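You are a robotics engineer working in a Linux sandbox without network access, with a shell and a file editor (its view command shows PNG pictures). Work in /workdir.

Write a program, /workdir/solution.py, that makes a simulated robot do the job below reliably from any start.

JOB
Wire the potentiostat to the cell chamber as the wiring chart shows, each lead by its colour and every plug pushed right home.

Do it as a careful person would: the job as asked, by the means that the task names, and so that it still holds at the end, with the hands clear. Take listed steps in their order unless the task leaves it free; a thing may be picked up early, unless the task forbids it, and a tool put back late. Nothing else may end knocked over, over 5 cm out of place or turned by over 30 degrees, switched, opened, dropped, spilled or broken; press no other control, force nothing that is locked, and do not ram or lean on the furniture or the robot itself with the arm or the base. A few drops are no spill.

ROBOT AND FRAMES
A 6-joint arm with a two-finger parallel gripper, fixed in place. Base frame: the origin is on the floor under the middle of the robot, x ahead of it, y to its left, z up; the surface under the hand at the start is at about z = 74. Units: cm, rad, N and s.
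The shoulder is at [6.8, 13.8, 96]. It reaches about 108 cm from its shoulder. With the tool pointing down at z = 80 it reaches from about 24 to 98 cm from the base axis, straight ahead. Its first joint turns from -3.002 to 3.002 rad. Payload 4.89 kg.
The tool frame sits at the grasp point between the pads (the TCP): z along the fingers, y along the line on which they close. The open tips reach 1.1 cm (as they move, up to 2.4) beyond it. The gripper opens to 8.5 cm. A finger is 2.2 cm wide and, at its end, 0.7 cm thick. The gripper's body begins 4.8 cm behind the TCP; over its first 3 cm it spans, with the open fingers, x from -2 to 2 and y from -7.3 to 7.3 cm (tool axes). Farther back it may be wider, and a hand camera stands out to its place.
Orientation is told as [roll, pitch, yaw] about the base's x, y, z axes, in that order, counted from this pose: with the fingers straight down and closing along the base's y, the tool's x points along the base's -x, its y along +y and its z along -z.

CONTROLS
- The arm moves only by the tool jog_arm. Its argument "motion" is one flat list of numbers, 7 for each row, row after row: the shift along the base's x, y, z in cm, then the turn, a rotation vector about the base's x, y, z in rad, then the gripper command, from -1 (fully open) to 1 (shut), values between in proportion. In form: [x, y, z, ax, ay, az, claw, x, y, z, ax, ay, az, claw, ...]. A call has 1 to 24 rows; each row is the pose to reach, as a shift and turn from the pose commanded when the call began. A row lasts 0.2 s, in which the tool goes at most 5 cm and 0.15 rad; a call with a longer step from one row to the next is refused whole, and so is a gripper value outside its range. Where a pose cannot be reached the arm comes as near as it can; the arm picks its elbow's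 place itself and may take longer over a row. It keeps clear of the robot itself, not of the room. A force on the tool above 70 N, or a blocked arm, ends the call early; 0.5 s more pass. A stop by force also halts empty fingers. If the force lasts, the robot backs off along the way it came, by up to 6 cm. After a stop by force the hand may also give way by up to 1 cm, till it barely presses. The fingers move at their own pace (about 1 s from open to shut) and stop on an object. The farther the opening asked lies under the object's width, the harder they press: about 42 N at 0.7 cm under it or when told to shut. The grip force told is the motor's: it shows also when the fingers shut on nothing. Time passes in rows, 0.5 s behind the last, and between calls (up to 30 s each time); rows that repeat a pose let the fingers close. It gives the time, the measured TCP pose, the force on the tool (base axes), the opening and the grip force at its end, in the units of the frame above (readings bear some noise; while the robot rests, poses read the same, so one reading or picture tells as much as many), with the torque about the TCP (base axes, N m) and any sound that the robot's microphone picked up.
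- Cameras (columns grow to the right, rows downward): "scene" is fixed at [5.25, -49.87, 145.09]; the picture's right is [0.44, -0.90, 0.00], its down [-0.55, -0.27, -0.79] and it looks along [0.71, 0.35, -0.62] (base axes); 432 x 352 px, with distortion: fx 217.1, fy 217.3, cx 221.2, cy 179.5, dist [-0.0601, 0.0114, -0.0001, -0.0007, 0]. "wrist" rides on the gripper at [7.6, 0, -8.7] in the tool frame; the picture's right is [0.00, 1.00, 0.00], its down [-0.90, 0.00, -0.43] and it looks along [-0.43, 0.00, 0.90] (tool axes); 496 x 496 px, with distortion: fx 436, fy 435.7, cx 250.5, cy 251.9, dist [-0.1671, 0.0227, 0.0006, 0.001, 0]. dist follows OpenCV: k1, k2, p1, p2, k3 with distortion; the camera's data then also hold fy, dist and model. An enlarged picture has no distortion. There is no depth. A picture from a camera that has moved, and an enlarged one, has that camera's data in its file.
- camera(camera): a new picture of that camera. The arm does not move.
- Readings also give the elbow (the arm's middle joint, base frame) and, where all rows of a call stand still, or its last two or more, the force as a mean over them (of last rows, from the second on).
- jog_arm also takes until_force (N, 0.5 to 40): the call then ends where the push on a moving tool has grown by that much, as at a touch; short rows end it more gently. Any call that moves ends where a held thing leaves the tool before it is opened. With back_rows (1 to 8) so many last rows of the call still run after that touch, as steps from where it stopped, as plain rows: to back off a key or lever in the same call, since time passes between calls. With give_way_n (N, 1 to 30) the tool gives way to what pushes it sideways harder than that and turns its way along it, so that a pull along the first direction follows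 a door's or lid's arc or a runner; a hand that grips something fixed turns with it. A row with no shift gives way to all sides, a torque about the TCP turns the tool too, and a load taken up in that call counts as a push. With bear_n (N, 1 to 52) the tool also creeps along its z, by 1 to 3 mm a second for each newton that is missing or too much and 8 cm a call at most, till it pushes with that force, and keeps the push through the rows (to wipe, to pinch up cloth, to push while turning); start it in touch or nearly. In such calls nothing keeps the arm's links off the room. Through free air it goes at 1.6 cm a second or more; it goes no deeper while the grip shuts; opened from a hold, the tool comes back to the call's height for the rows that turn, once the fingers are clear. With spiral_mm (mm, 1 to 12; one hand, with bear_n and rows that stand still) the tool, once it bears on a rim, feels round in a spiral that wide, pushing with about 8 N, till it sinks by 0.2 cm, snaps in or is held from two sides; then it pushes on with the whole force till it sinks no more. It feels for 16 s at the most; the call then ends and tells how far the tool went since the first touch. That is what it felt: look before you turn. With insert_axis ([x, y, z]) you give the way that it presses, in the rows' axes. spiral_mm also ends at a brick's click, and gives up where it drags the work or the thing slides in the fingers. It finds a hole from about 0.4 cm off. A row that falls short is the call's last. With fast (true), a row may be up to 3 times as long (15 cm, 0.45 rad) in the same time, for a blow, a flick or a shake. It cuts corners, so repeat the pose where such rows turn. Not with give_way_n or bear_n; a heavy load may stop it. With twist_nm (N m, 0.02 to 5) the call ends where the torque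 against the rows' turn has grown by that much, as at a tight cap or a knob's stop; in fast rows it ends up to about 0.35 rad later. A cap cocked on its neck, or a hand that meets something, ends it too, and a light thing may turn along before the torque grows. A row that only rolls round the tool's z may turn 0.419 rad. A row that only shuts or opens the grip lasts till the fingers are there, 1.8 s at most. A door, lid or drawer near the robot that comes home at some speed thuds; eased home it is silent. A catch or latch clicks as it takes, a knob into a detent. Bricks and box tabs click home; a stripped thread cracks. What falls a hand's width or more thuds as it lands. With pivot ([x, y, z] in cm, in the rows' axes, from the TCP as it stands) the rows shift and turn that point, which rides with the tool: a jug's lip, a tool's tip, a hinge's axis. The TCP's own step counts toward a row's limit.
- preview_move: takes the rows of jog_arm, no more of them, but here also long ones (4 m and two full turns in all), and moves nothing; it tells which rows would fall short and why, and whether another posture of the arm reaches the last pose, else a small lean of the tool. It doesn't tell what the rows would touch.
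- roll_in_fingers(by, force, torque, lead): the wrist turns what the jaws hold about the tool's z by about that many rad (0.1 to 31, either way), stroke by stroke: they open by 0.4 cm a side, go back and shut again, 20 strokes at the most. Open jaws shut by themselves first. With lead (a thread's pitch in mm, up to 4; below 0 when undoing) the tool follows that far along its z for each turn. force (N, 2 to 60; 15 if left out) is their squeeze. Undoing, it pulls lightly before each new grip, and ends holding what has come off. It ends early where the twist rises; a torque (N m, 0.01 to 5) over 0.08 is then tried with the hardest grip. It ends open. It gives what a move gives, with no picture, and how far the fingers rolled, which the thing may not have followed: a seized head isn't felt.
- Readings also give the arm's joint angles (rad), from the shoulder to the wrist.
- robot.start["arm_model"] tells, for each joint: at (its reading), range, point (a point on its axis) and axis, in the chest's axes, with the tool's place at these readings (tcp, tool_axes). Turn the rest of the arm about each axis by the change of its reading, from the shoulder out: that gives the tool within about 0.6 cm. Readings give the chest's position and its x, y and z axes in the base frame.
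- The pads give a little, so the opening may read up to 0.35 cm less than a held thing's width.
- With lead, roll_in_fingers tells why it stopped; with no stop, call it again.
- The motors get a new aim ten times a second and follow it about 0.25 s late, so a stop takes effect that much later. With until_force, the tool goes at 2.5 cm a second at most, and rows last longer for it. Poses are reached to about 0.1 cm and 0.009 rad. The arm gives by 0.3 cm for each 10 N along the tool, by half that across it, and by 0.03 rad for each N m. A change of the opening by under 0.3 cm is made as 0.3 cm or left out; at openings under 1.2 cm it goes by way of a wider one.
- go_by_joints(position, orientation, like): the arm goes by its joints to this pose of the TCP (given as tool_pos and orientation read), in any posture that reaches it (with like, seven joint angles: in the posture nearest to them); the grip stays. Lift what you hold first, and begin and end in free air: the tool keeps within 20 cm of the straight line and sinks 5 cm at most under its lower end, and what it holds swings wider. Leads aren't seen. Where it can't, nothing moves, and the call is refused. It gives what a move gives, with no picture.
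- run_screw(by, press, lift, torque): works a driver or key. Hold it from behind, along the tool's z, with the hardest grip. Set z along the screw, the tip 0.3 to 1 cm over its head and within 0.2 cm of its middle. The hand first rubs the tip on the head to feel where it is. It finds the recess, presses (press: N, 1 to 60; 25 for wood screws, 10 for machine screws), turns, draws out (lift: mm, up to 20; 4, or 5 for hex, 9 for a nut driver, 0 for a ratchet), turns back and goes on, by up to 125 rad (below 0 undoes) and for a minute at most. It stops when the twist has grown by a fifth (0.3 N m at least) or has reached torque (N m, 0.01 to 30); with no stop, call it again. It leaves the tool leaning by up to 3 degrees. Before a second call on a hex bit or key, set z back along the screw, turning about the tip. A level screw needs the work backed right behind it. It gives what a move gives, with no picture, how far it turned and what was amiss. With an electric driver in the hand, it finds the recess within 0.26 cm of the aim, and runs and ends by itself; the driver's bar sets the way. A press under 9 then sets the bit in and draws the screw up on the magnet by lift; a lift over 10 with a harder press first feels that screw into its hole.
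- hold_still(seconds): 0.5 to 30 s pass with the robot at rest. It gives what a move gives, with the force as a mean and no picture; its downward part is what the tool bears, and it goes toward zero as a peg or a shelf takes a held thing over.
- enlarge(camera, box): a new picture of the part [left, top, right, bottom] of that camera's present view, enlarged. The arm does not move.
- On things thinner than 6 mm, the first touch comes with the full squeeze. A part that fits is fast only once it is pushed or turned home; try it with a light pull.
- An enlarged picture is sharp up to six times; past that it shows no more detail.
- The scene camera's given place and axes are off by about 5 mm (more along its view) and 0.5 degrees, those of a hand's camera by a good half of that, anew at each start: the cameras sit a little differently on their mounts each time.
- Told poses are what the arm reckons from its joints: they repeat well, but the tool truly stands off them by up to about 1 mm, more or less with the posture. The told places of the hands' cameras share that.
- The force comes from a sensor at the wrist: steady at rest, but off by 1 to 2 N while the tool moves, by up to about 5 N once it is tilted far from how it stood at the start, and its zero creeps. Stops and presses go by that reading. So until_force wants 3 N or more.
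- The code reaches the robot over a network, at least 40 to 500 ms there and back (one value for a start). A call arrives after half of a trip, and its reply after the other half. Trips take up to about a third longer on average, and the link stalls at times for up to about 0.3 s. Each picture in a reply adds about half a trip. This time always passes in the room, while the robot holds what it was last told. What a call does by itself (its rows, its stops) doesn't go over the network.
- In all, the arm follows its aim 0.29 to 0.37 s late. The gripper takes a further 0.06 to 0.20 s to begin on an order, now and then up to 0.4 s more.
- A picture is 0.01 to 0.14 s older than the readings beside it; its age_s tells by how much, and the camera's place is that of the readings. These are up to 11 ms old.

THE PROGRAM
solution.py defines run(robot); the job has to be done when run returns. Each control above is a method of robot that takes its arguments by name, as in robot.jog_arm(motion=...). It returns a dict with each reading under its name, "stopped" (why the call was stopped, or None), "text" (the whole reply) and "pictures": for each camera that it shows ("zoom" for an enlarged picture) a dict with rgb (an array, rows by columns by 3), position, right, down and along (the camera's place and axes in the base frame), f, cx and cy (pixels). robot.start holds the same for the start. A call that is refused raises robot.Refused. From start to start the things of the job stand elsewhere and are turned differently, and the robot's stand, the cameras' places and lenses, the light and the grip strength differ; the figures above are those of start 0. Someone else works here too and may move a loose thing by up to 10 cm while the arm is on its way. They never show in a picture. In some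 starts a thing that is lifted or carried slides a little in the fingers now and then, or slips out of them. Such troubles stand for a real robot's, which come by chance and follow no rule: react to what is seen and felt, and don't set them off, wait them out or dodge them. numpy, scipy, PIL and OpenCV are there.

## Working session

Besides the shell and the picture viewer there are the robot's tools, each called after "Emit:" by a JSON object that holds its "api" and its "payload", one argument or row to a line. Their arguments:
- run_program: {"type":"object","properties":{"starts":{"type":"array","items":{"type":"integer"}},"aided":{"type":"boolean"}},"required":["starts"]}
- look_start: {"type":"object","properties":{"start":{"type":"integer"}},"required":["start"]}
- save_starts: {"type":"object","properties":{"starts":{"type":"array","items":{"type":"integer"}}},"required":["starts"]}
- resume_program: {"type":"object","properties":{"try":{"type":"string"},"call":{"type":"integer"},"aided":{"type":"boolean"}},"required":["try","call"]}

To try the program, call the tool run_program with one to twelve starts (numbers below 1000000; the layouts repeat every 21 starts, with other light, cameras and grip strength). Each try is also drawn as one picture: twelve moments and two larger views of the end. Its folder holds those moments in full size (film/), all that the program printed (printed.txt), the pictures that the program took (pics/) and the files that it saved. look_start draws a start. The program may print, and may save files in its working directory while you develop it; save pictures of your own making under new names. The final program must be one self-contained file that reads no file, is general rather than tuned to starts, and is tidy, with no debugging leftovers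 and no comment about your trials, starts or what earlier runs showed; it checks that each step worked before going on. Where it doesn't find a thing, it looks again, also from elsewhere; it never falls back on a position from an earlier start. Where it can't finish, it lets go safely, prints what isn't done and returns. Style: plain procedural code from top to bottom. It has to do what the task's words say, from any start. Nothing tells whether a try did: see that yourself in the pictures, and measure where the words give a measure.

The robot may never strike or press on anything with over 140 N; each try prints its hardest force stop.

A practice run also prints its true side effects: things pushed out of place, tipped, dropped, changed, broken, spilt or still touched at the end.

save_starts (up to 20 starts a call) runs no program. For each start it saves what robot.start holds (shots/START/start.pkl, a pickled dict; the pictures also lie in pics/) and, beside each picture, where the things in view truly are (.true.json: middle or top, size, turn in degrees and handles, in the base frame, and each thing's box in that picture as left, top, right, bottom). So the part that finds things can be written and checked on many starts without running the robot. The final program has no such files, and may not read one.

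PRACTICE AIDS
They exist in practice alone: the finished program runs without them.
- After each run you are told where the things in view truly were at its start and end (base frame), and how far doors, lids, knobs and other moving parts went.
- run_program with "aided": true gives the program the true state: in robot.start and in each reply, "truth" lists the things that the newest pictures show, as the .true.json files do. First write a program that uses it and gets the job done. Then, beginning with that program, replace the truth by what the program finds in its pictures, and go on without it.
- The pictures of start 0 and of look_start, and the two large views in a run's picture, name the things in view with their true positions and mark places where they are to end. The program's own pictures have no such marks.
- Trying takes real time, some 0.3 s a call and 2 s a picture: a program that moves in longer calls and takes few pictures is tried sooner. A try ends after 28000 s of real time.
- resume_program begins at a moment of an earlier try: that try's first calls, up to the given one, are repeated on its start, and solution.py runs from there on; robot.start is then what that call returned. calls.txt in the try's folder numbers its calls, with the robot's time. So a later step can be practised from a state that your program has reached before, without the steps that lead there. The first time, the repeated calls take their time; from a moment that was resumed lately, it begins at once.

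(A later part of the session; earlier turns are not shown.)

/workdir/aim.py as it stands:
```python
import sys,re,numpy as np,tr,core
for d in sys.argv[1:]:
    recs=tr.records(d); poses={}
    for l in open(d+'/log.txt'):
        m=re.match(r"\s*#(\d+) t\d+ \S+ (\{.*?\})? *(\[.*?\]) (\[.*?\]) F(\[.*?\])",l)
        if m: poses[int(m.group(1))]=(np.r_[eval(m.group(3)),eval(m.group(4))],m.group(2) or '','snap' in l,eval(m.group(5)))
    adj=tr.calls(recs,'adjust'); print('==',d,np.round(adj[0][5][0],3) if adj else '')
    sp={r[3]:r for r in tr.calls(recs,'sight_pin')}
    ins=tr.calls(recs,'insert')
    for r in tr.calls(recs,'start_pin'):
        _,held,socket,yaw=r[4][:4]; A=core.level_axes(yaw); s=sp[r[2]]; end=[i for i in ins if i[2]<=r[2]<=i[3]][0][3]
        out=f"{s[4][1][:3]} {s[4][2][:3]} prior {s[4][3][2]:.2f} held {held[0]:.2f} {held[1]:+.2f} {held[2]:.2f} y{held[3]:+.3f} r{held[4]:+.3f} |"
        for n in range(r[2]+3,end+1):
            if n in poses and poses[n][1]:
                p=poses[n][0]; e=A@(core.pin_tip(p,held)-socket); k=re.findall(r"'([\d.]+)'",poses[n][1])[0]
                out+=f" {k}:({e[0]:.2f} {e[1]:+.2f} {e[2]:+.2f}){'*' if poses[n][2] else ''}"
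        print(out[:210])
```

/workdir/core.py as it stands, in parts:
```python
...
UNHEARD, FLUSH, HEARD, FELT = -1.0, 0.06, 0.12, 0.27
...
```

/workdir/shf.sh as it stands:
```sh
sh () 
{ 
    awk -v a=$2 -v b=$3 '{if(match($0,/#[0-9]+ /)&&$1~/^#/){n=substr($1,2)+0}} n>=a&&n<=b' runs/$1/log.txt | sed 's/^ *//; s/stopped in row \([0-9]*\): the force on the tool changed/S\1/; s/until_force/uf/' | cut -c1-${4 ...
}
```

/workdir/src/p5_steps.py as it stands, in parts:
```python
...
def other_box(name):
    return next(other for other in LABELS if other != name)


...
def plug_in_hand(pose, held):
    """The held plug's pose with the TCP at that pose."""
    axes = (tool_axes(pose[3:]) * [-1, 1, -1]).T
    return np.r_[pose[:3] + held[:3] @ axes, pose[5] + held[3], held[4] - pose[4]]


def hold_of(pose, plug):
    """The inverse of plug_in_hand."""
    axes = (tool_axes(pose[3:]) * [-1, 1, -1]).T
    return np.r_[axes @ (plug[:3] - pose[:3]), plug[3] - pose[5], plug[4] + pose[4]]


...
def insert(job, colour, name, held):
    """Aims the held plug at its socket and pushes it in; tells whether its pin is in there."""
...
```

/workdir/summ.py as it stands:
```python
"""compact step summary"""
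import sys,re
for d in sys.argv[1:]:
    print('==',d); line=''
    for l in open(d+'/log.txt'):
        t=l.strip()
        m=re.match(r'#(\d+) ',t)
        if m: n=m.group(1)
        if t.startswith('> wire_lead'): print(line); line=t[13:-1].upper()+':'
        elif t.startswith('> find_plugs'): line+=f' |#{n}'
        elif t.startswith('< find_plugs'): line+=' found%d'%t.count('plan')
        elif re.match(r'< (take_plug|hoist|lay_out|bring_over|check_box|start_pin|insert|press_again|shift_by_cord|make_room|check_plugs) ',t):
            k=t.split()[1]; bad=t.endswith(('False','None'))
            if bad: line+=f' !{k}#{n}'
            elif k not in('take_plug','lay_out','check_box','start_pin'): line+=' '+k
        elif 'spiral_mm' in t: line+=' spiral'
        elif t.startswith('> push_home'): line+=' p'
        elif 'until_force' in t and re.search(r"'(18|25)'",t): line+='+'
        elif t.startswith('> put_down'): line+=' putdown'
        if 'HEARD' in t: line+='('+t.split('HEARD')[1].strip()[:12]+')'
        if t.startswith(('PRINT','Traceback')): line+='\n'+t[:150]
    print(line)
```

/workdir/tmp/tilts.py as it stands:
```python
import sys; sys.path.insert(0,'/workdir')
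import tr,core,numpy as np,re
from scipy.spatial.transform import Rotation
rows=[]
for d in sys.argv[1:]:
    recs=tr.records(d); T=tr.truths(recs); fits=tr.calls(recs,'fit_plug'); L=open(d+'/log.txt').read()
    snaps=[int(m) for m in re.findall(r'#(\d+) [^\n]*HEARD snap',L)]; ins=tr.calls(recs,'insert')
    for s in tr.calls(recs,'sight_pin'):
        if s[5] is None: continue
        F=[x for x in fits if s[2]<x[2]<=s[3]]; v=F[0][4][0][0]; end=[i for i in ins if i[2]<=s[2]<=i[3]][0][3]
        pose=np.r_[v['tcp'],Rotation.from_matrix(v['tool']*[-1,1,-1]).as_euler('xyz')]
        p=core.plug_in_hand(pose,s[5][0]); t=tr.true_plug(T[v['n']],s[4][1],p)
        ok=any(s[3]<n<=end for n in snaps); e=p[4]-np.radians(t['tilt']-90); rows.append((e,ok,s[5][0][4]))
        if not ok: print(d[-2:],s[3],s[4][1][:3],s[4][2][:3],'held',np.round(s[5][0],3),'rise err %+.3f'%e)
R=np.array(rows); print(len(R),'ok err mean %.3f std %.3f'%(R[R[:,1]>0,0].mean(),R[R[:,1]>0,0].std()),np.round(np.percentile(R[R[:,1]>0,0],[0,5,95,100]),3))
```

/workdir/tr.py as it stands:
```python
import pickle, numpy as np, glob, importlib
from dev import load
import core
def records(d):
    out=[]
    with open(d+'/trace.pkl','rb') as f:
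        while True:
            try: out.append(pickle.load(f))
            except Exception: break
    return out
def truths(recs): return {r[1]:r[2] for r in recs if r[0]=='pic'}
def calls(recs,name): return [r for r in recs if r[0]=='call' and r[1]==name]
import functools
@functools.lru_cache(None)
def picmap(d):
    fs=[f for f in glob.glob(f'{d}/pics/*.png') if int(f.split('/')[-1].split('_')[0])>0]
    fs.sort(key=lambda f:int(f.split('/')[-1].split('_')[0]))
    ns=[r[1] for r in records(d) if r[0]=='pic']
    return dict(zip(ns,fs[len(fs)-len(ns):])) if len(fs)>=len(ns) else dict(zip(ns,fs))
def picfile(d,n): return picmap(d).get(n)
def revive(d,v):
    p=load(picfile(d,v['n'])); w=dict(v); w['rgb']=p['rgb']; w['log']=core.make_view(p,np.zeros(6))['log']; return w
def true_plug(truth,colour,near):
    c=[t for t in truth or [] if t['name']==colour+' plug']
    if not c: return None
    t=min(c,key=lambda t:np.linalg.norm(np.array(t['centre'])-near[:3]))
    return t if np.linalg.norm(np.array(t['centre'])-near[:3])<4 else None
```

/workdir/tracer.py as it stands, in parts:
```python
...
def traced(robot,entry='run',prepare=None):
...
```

```bash
cd /workdir && python3 aim.py runs/025_start{102,36,67,80,27} | cut -c1-170; python3 tmp/tilts.py runs/017*
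```

```text
== runs/025_start102 [-0.284  0.042 -0.532  0.003  0.002  0.001]
yel cha prior -2.09 held 2.03 -0.05 -2.06 y+0.000 r-0.001 | 9:(1.46 -0.03 -0.11) 18:(2.02 -0.03 -0.10)*
yel pot prior -2.12 held 2.07 -0.02 -2.07 y-0.005 r+0.012 | 9:(1.32 -0.00 -0.09) 18:(1.52 -0.03 -0.09)
red cha prior -2.16 held 2.10 -0.00 -2.04 y+0.000 r+0.045 | 9:(1.60 +0.01 -0.14) 18:(1.97 +0.12 -0.16)
red pot prior -2.09 held 2.05 -0.03 -2.08 y+0.003 r+0.010 | 9:(1.42 +0.00 -0.05) 18:(1.51 -0.00 -0.05)
whi pot prior -2.14 held 2.09 -0.01 -2.09 y-0.005 r+0.009 | 9:(1.27 -0.01 -0.05) 18:(1.49 +0.00 -0.04)
whi cha prior -2.18 held 1.99 +0.01 -2.15 y-0.000 r-0.009 | 9:(1.47 +0.01 -0.07) 18:(1.94 +0.01 -0.07)*
blu cha prior -2.12 held 2.12 -0.03 -1.97 y-0.000 r+0.038 | 9:(1.54 -0.00 -0.15) 18:(2.02 -0.01 -0.14)*
blu pot prior -2.26 held 2.03 -0.04 -2.13 y+0.001 r-0.052 | 9:(1.29 -0.06 -0.10) 18:(1.93 -0.05 -0.09)*
gre pot prior -2.14 held 2.12 +0.02 -1.97 y+0.002 r+0.073 | 9:(1.32 +0.03 -0.15) 18:(1.60 +0.06 -0.13)
gre cha prior -2.13 held 2.07 -0.03 -2.05 y-0.000 r-0.012 | 9:(1.43 +0.01 -0.03) 18:(1.94 -0.00 -0.03)*
== runs/025_start36 [ 0.104  0.312  0.099 -0.002  0.     0.002]
yel cha prior -2.12 held 1.87 +0.02 -2.08 y-0.005 r+0.007 | 9:(1.43 +0.01 -0.07) 18:(1.89 +0.02 -0.07)*
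yel pot prior -2.10 held 1.97 +0.08 -1.94 y-0.005 r+0.050 | 9:(1.38 +0.01 -0.07) 18:(1.79 -0.02 -0.07)
red cha prior -2.04 held 2.07 +0.03 -1.95 y-0.000 r+0.026 | 9:(1.50 +0.02 -0.15) 18:(2.01 +0.02 -0.14)*
red pot prior -2.12 held 1.95 +0.08 -2.08 y-0.005 r+0.025 | 9:(1.29 +0.01 -0.01) 18:(1.47 +0.01 -0.04)
whi pot prior -2.07 held 1.93 +0.05 -1.78 y-0.005 r+0.102 | 9:(1.23 +0.01 -0.07) 18:(1.48 +0.02 -0.07)
whi cha prior -2.11 held 1.90 +0.01 -2.09 y-0.005 r+0.003 | 9:(1.31 -0.01 +0.01) 18:(1.80 -0.03 +0.02)*
blu cha prior -2.12 held 1.93 +0.04 -2.02 y-0.005 r+0.042 | 9:(1.38 +0.01 -0.02) 18:(1.88 +0.01 -0.02)*
blu pot prior -2.08 held 2.00 +0.06 -1.97 y-0.000 r-0.020 | 9:(1.43 +0.03 -0.01) 18:(1.90 +0.01 -0.03)*
gre pot prior -2.22 held 1.84 +0.07 -2.02 y-0.004 r+0.020 | 9:(0.58 +0.01 +0.01) 10:(1.25 -0.01 +0.43) 18:(1.34 +0.02 +0.42)
gre cha prior -2.24 held 2.15 +0.02 -2.19 y-0.005 r-0.024 | 9:(1.46 +0.01 -0.09) 18:(1.96 +0.02 -0.12)*
== runs/025_start67 [ 0.154 -0.15   0.252 -0.    -0.     0.001]
yel cha prior -2.17 held 1.84 +0.02 -2.06 y-0.000 r+0.057 | 9:(1.47 +0.02 -0.08) 18:(1.51 +0.02 -0.06)
yel pot prior -2.06 held 1.96 +0.00 -1.97 y+0.000 r+0.042 | 9:(1.42 -0.03 +0.01) 18:(1.88 -0.02 -0.01)*
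red cha prior -2.15 held 2.01 +0.01 -2.12 y-0.001 r+0.008 | 9:(1.49 -0.01 -0.09) 18:(1.96 +0.01 -0.10)*
red pot prior -2.05 held 2.02 -0.00 -1.99 y-0.004 r+0.011 | 9:(1.41 -0.03 -0.04) 18:(1.92 -0.02 -0.02)*
whi pot prior -2.07 held 2.06 +0.05 -1.79 y+0.005 r+0.095 | 9:(1.34 +0.03 -0.11) 18:(1.46 +0.03 -0.11)
whi cha prior -2.07 held 2.13 +0.02 -1.90 y+0.000 r+0.056 | 9:(1.47 -0.01 -0.12) 18:(1.98 -0.01 -0.14)*
blu cha prior -2.09 held 1.97 -0.04 -1.99 y-0.000 r+0.039 | 9:(1.41 -0.05 -0.03) 18:(1.92 -0.04 -0.06)*
blu pot prior -2.05 held 2.04 +0.05 -2.01 y+0.000 r+0.007 | 9:(1.46 +0.00 -0.06) 18:(1.93 +0.01 -0.05)*
gre pot prior -2.07 held 2.11 +0.05 -1.73 y+0.000 r+0.137 | 9:(1.36 +0.03 -0.16) 18:(1.56 +0.06 -0.17)
gre cha prior -2.11 held 2.08 +0.02 -2.07 y-0.005 r-0.017 | 9:(1.48 -0.00 -0.09) 18:(1.97 -0.00 -0.10)*
== runs/025_start80 [-0.24   0.105  0.456 -0.001  0.002 -0.001]
yel cha prior -2.08 held 2.04 -0.02 -2.05 y+0.000 r+0.007 | 9:(1.47 -0.01 -0.05) 18:(1.95 +0.01 -0.08)*
yel pot prior -2.16 held 2.04 -0.02 -2.12 y+0.005 r-0.006 | 9:(1.50 -0.01 -0.06) 18:(1.98 +0.01 -0.08)*
red cha prior -2.18 held 1.86 +0.00 -2.00 y+0.000 r+0.118 | 9:(1.36 +0.02 -0.14) 18:(1.52 +0.02 -0.15)
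red pot prior -2.13 held 2.08 -0.02 -2.07 y-0.000 r+0.002 | 9:(1.43 -0.00 -0.09) 18:(1.94 +0.00 -0.10)*
whi pot prior -2.15 held 2.05 -0.03 -2.02 y+0.002 r+0.061 | 9:(1.41 -0.03 -0.03) 18:(1.76 +0.00 -0.04)
whi cha prior -2.11 held 2.05 -0.03 -2.06 y-0.000 r+0.007 | 9:(1.44 -0.03 -0.07) 18:(1.94 -0.03 -0.07)*
blu cha prior -2.11 held 2.07 -0.03 -2.07 y+0.000 r+0.004 | 9:(1.22 +0.00 -0.04) 18:(1.65 -0.01 -0.10)
blu pot prior -2.09 held 2.10 +0.01 -2.05 y+0.005 r+0.015 | 9:(1.43 +0.03 -0.04) 18:(1.94 +0.03 -0.06)*
gre pot prior -2.19 held 2.07 -0.05 -2.09 y+0.000 r+0.032 | 9:(1.44 -0.03 -0.10) 18:(1.98 -0.02 -0.09)*
gre cha prior -2.01 held 2.09 -0.01 -1.84 y+0.000 r+0.046 | 9:(1.47 -0.01 -0.10) 18:(1.99 +0.00 -0.11)*
== runs/025_start27 [ 0.166  0.04   0.501 -0.001 -0.002  0.001]
yel cha prior -2.04 held 2.02 +0.02 -1.72 y+0.000 r+0.132 | 9:(1.35 -0.01 -0.18) 18:(1.64 -0.07 -0.18)
yel pot prior -2.03 held 1.99 +0.03 -1.87 y+0.000 r+0.058 | 9:(1.42 -0.01 -0.03) 18:(1.90 -0.03 -0.03)*
red cha prior -2.07 held 2.06 +0.04 -1.89 y+0.005 r+0.066 | 9:(1.36 +0.03 -0.14) 18:(1.99 +0.03 -0.13)*
red pot prior -2.08 held 2.01 +0.02 -2.03 y+0.005 r+0.018 | 9:(1.31 -0.00 -0.02) 18:(1.89 +0.01 -0.02)*
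whi pot prior -2.10 held 2.03 +0.02 -2.01 y+0.004 r+0.026 | 9:(1.40 +0.02 -0.08) 18:(1.46 +0.02 -0.08)
whi cha prior -2.04 held 2.04 -0.01 -1.99 y-0.000 r-0.004 | 9:(1.37 -0.04 -0.03) 18:(1.90 -0.02 -0.03)*
blu cha prior -2.12 held 1.95 -0.01 -1.92 y+0.000 r+0.070 | 9:(1.42 -0.00 -0.10) 18:(1.94 -0.00 -0.10)*
blu pot prior -2.19 held 2.03 +0.02 -2.11 y+0.005 r+0.009 | 9:(1.40 -0.01 -0.10) 18:(1.96 -0.01 -0.09)*
gre pot prior -2.09 held 1.96 +0.04 -1.94 y+0.005 r+0.050 | 9:(1.40 +0.01 -0.13) 18:(2.05 +0.03 -0.12)*
gre cha prior -2.03 held 2.14 +0.00 -1.91 y+0.000 r+0.015 | 9:(1.41 -0.03 -0.06) 18:(1.93 -0.02 -0.06)*
44 347 gre cha held [ 2.101e+00  1.300e-02 -2.018e+00 -2.000e-03 -8.000e-03] rise err -0.017
49 307 gre cha held [ 1.975 -0.075 -2.068  0.    -0.006] rise err -0.013
51 47 yel cha held [ 2.058 -0.015 -2.098 -0.    -0.011] rise err -0.023
55 47 yel cha held [ 2.045  0.109 -1.913  0.    -0.018] rise err -0.016
57 46 yel cha held [ 2.19   0.082 -2.102 -0.005 -0.019] rise err -0.031
57 174 whi pot held [ 2.241  0.052 -1.963 -0.005  0.014] rise err +0.035
120 ok err mean 0.004 std 0.010 [-0.02  -0.012  0.019  0.025]
```

```bash
cd /workdir && cat > tmp/wedge.py <<'EOF'
import sys; sys.path.insert(0,'/workdir')
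import tr,core,numpy as np,re
from scipy.spatial.transform import Rotation
def table(ds):
    rows=[]
    for d in ds:
        recs=tr.records(d); L=open(d+'/log.txt').read(); T=tr.truths(recs); fits=tr.calls(recs,'fit_plug')
        poses={int(m.group(1)):np.r_[eval(m.group(3)),eval(m.group(4))] for m in re.finditer(r"#(\d+) t\d+ \S+ (\{.*?\})? *(\[.*?\]) (\[.*?\]) F",L)}
        snaps=[int(m) for m in re.findall(r'#(\d+) [^\n]*HEARD snap',L)]; ins=tr.calls(recs,'insert'); takes=tr.calls(recs,'take_plug'); views=tr.calls(recs,'view_plug')
        for s in tr.calls(recs,'sight_pin'):
            if s[5] is None: continue
            end=[i for i in ins if i[2]<=s[2]<=i[3]][0][3]; tk=[t for t in takes if t[3]<=s[2]][-1]; vw=[t for t in views if t[3]<=s[2]][-1]
            plug=vw[5][1]; aside=core.hold_of(poses[tk[3]],plug)[1]
            ok=any(s[3]<n<=end for n in snaps); e=np.nan
            F=[x for x in fits if s[2]<x[2]<=s[3]]; v=F[0][4][0][0]
            pose=np.r_[v['tcp'],Rotation.from_matrix(v['tool']*[-1,1,-1]).as_euler('xyz')]
            p=core.plug_in_hand(pose,s[5][0]); t=tr.true_plug(T[v['n']],s[4][1],p)
            if t: e=p[4]-np.radians(t['tilt']-90)
            first=(s[4][1],core.other_box(s[4][2])) not in s[4][0]['seated']
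            rows.append((int(d.split('start')[1]),s[3],ok,s[5][0][4],s[5][0][2],s[4][3][2],aside,first,e,s[4][2]=='chamber',poses[tk[3]][2]))
    return np.array(rows,float)
if __name__=='__main__':
    import glob
    for pat in sys.argv[1:]:
        R=table(sorted(glob.glob(pat))); print(pat,len(R),'wedged',(R[:,2]==0).sum())
        for lo,hi in((-1,-0.015),(-0.015,0),(0,0.02),(0.02,0.04),(0.04,0.07),(0.07,1)):
            m=(R[:,3]>=lo)&(R[:,3]<hi); print('  rise',lo,hi,m.sum(),'wedged',(R[m,2]==0).sum(),'pot',(R[m,9]==0).sum(),(R[m&(R[:,9]==0),2]==0).sum(),'err %.3f'%np.mean(R[m,8]))
        m=np.abs(R[:,6])>0.25; print('  aside',m.sum(),(R[m,2]==0).sum(),'rise %.3f'%R[m,3].mean(),'centred rise %.3f'%R[~m,3].mean())
EOF
python3 tmp/wedge.py 'runs/017*' 'runs/025*' 'runs/01[34]*' 2>&1 | grep -v Warn
```

```text
  m=np.abs(R[:,6])>0.25; print('  aside',m.sum(),(R[m,2]==0).sum(),'rise %.3f'%R[m,3].mean(),'centred rise %.3f'%R[~m,3].mean())
  ret = ret.dtype.type(ret / rcount)
runs/017* 120 wedged 6
  rise -1 -0.015 12 wedged 2 pot 2 0 err -0.004
  rise -0.015 0 24 wedged 3 pot 8 0 err -0.004
  rise 0 0.02 64 wedged 1 pot 38 1 err 0.007
  rise 0.02 0.04 5 wedged 0 pot 3 0 err 0.007
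  rise 0.04 0.07 12 wedged 0 pot 9 0 err 0.005
  rise 0.07 1 3 wedged 0 pot 0 0 err 0.000
  aside 0 0 rise nan centred rise 0.009
runs/025* 120 wedged 23
  rise -1 -0.015 10 wedged 1 pot 4 0 err nan
  rise -0.015 0 25 wedged 1 pot 10 0 err nan
  rise 0 0.02 51 wedged 6 pot 29 5 err nan
  rise 0.02 0.04 12 wedged 5 pot 6 3 err nan
  rise 0.04 0.07 14 wedged 4 pot 6 2 err nan
  rise 0.07 1 8 wedged 6 pot 5 4 err nan
  aside 2 1 rise -0.022 centred rise 0.016
Traceback (most recent call last):
  File "/workdir/tmp/wedge.py", line 25, in <module>
    R=table(sorted(glob.glob(pat))); print(pat,len(R),'wedged',(R[:,2]==0).sum())
  File "/workdir/tmp/wedge.py", line 12, in table
    end=[i for i in ins if i[2]<=s[2]<=i[3]][0][3]; tk=[t for t in takes if t[3]<=s[2]][-1]; vw=[t for t in views if t[3]<=s[2]][-1]
                                                                                                ~~~~~~~~~~~~~~~~~~~~~~~~~~~~~~~~^^^^
IndexError: list index out of range
```

```bash
cd /workdir && cat > solution.py <<'EOF'
import sys; sys.path.insert(0,'/workdir')
import numpy as np
from tracer import traced
def prep(core,robot,log):
    rng=np.random.default_rng(); inner=core.sight_pin
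    def sight(*a):
        r=inner(*a)
        return r if r is None else (r[0]+[0,0,0,0,rng.uniform(-0.02,0.008)],r[1])
    core.sight_pin=sight
    core.run(robot)
def run(robot): traced(robot,prepare=prep)
EOF
python3 summ.py runs/025_start80 >/dev/null; . ./shf.sh; sh 025_start80 148 172 200 | grep -v "right_way\|plugs_near\|locate_plug"; echo; sh 025_start36 340 358 220
```

```text
#148 t360 2  [60.77, 25.84, 86.53] [-0.005, 0.002, 0.489] F[0.8, -0.3, 0.6] w2.48
< wire_lead  = None
> wire_lead [white]
> find_plugs [white, 2]
#149 t363 8  [45.81, 4.23, 106.56] [0.009, 0.091, 0.003] F[0.9, -0.5, 0.6] w8.53
#150 camera wrist 
#151 enlarge wrist [134, 184, 272, 321]
> plugs_in_close_view [view#151, white, [54.427, -0.25, 74.6]]
< plugs_in_close_view  = [plan, [[52.733, -0.423, 74.553, -3.028, 0.0], [52.221, 3.956, 74.576, -3.028, 0.0]]]
< find_plugs  = [[[52.733, -0.423, 74.553, -3.028, 0.0], plan], [[52.221, 3.956, 74.576, -3.028, 0.0], plan]]
< best_plug [[[[52.733, -0.423, 74.553, -3.028, 0.0], plan], [[52.221, 3.956, 74.576, -3.028, 0.0], plan]], []] = [52.221, 3.956, 74.576, -3.028, 0.0]
> take_plug [white, [52.221, 3.956, 74.576, -3.028, 0.0]]
> view_plug [white, [52.221, 3.956, 74.576, -3.028, 0.0]]
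#152 t369 20  [54.08, -0.34, 89.24] [-0.002, 0.013, -2.755] F[0.9, 0.0, 0.8] w2.52
#153 t370 2  [54.71, -0.8, 87.53] [-0.004, 0.002, -3.028] F[0.7, -0.1, 0.9] w2.52
#154 enlarge wrist [56, 112, 259, 315]
#155 t372 2  [54.25, 4.23, 86.52] [0.002, 0.0, -3.026] F[0.4, -0.5, 0.3] w2.52
#156 enlarge wrist [143, 114, 359, 330]
< view_plug  = [plan, [52.151, 3.918, 74.647, -3.028, 0.0]]
#157 t374 1  [54.13, 4.11, 84.92] [0.0, 0.0, -3.026] F[1.2, 0.1, 1.0] w2.52
#158 t378 17 {'uf': '8'} [54.1, 4.11, 76.76] [0.002, 0.002, -3.033] F[2.0, -0.4, 2.4] w2.56
#159 t380 1  [54.11, 4.14, 76.73] [0.004, 0.0, -3.033] F[1.7, -1.3, 3.7] w1.25
< take_plug  = [1.971, 0.0, -2.163, 0.0, 0.0]
> hoist []
#160 t381 1 {'uf': '8'} [54.1, 4.16, 78.69] [0.002, 0.002, -3.033] F[1.0, 0.0, -0.5] w1.25
#161 t389 9 {'uf': '8'} [43.01, 4.22, 89.76] [0.0, 0.007, -3.035] F[5.1, 1.7, -2.6] w1.25 STOP S9 by as much as was asked; the commanded pose now lies on the ro
#162 t400 20 {'uf': '22'} [65.66, -1.09, 94.14] [0.003, -0.773, -0.523] F[-2.7, 5.1, -9.7] w1.25 STOP S20 by as much as was asked; the commanded pose now lies on the r
< hoist  = False
> put_down [white]
#163 t409 10 {'uf': '8'} [46.39, -1.12, 98.48] [0.004, -0.018, -0.529] F[1.5, 0.2, -0.3] w1.25
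> clear_spot [white, [43.272, -1.090]]
#164 camera wrist 
< clear_spot  = [43.227, -1.09]
#165 t416 8 {'uf': '8'} [43.2, -1.14, 84.0] [-0.005, 0.0, -0.518] F[0.8, -0.2, 0.8] w1.25
#166 t420 7 {'uf': '5'} [43.24, -1.08, 77.05] [0.002, 0.004, -0.518] F[0.7, -0.4, 0.6] w1.25
#167 t421 1  [43.23, -1.08, 77.05] [0.002, 0.003, -0.527] F[0.7, -0.5, 1.0] w2.56
#168 t423 3  [43.2, -1.06, 86.47] [0.002, 0.002, -0.527] F[0.8, -0.1, 0.1] w2.56
< put_down  = None
> make_room []
#169 t425 8  [66.63, 21.27, 86.45] [0.002, 0.002, -1.541] F[0.5, -0.7, 0.4] w5.56
#170 t428 8 {'uf': '8'} [66.67, 21.23, 82.91] [0.009, 0.002, -1.541] F[-0.2, -0.7, 2.6] w5.56 STOP S5 by as much as was asked; the commanded pose now lies on the ro
#171 t429 1  [66.62, 21.25, 86.43] [0.005, 0.002, -1.541] F[0.9, 0.0, 0.1] w5.56
< make_room  = False
> find_plugs [white, 2]
#172 t432 12  [35.02, -1.03, 106.54] [-0.003, 0.095, 0.0] F[1.2, -0.3, 0.7] w8.53

#340 t824 1  [39.42, -0.22, 76.65] [-0.004, -0.005, -1.77] F[-0.1, 0.6, 0.0] w1.25
< take_plug  = [1.976, 0.0, -2.187, 0.0, -0.005]
> bring_over [green, chamber]
#341 t826 1 {'uf': '8'} [39.4, -0.18, 78.66] [-0.005, -0.005, -1.77] F[-0.3, -0.2, -1.3] w1.25
#342 t830 4 {'uf': '8'} [39.4, -0.23, 86.46] [0.0, 0.002, -1.769] F[0.1, 0.4, -1.2] w1.25
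#343 t833 10 {'uf': '8'} [42.95, -1.01, 88.73] [0.009, -0.001, -0.454] F[-0.7, 0.2, -0.6] w1.25
< bring_over  = True
> insert [green, chamber, [1.976, 0.0, -2.187, 0.0, -0.005]]
#344 t835 5 {'uf': '10'} [42.99, -0.94, 88.81] [-0.009, -0.583, -0.443] F[-2.0, -1.1, -0.4] w1.25
> check_box [chamber]
#345 camera wrist 
< follow_box [view#345, array(1330,), [53.159, -1.859, -0.449], 0.900] = [[53.209, -1.922, -0.449], 0.549]
#346 t842 6 {'uf': '12'} [39.68, 4.49, 98.79] [0.007, -0.455, -0.454] F[-1.5, -0.9, -1.1] w1.25
#347 camera wrist 
< follow_box [view#347, array(1330,), [53.159, -1.859, -0.449], 0.900] = [[53.209, -1.909, -0.449], 0.531]
< follow_box [view#347, array(1330,), [53.159, -1.859, -0.449], 10.800] = [[53.209, -1.909, -0.449], 0.531]
#348 t860 4 {'uf': '12'} [38.32, -2.68, 98.79] [-0.005, -0.451, 0.056] F[-1.9, -0.3, -1.2] w1.25
#349 camera wrist 
< follow_box [view#349, array(1330,), [53.159, -1.859, -0.449], 0.900] = [[53.222, -1.947, -0.447], 0.398]
< follow_box [view#349, array(1330,), [53.159, -1.859, -0.449], 10.800] = [[53.222, -1.947, -0.447], 0.398]
#350 t880 8 {'uf': '12'} [44.41, 10.27, 98.75] [-0.003, -0.454, -0.946] F[-1.6, -1.3, 0.2] w1.25
#351 camera wrist 
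< follow_box [view#351, array(1330,), [53.159, -1.859, -0.449], 0.900] = [[53.209, -1.909, -0.449], 0.530]
< follow_box [view#351, array(1330,), [53.159, -1.859, -0.449], 10.800] = [[53.209, -1.909, -0.449], 0.530]
< check_box  = False
< insert  = False
> put_down [green]
#352 t899 4 {'uf': '8'} [42.77, 10.28, 98.07] [0.003, 0.007, -0.948] F[0.0, 0.1, -0.2] w1.25
> clear_spot [green, [39.769, 10.270]]
#353 camera wrist 
< clear_spot  = [43.516, 24.87]
#354 t909 11 {'uf': '8'} [43.5, 24.81, 83.94] [-0.002, 0.004, -0.948] F[-0.2, -0.4, -0.2] w1.25
#355 t912 7 {'uf': '5'} [43.54, 24.87, 77.06] [-0.002, -0.005, -0.948] F[-0.1, 0.4, 1.0] w1.25
#356 t914 1  [43.53, 24.87, 77.06] [-0.002, -0.005, -0.948] F[-0.4, 0.3, 0.2] w2.53
#357 t916 3  [43.48, 24.83, 86.47] [0.0, -0.005, -0.948] F[-0.2, 0.2, -1.2] w2.53
< put_down  = None
> make_room []
< make_room  = True
> find_plugs [green, 1]
#358 t918 7  [35.56, 24.84, 106.62] [-0.001, 0.099, 0.004] F[0.5, 0.2, -0.8] w8.48
```

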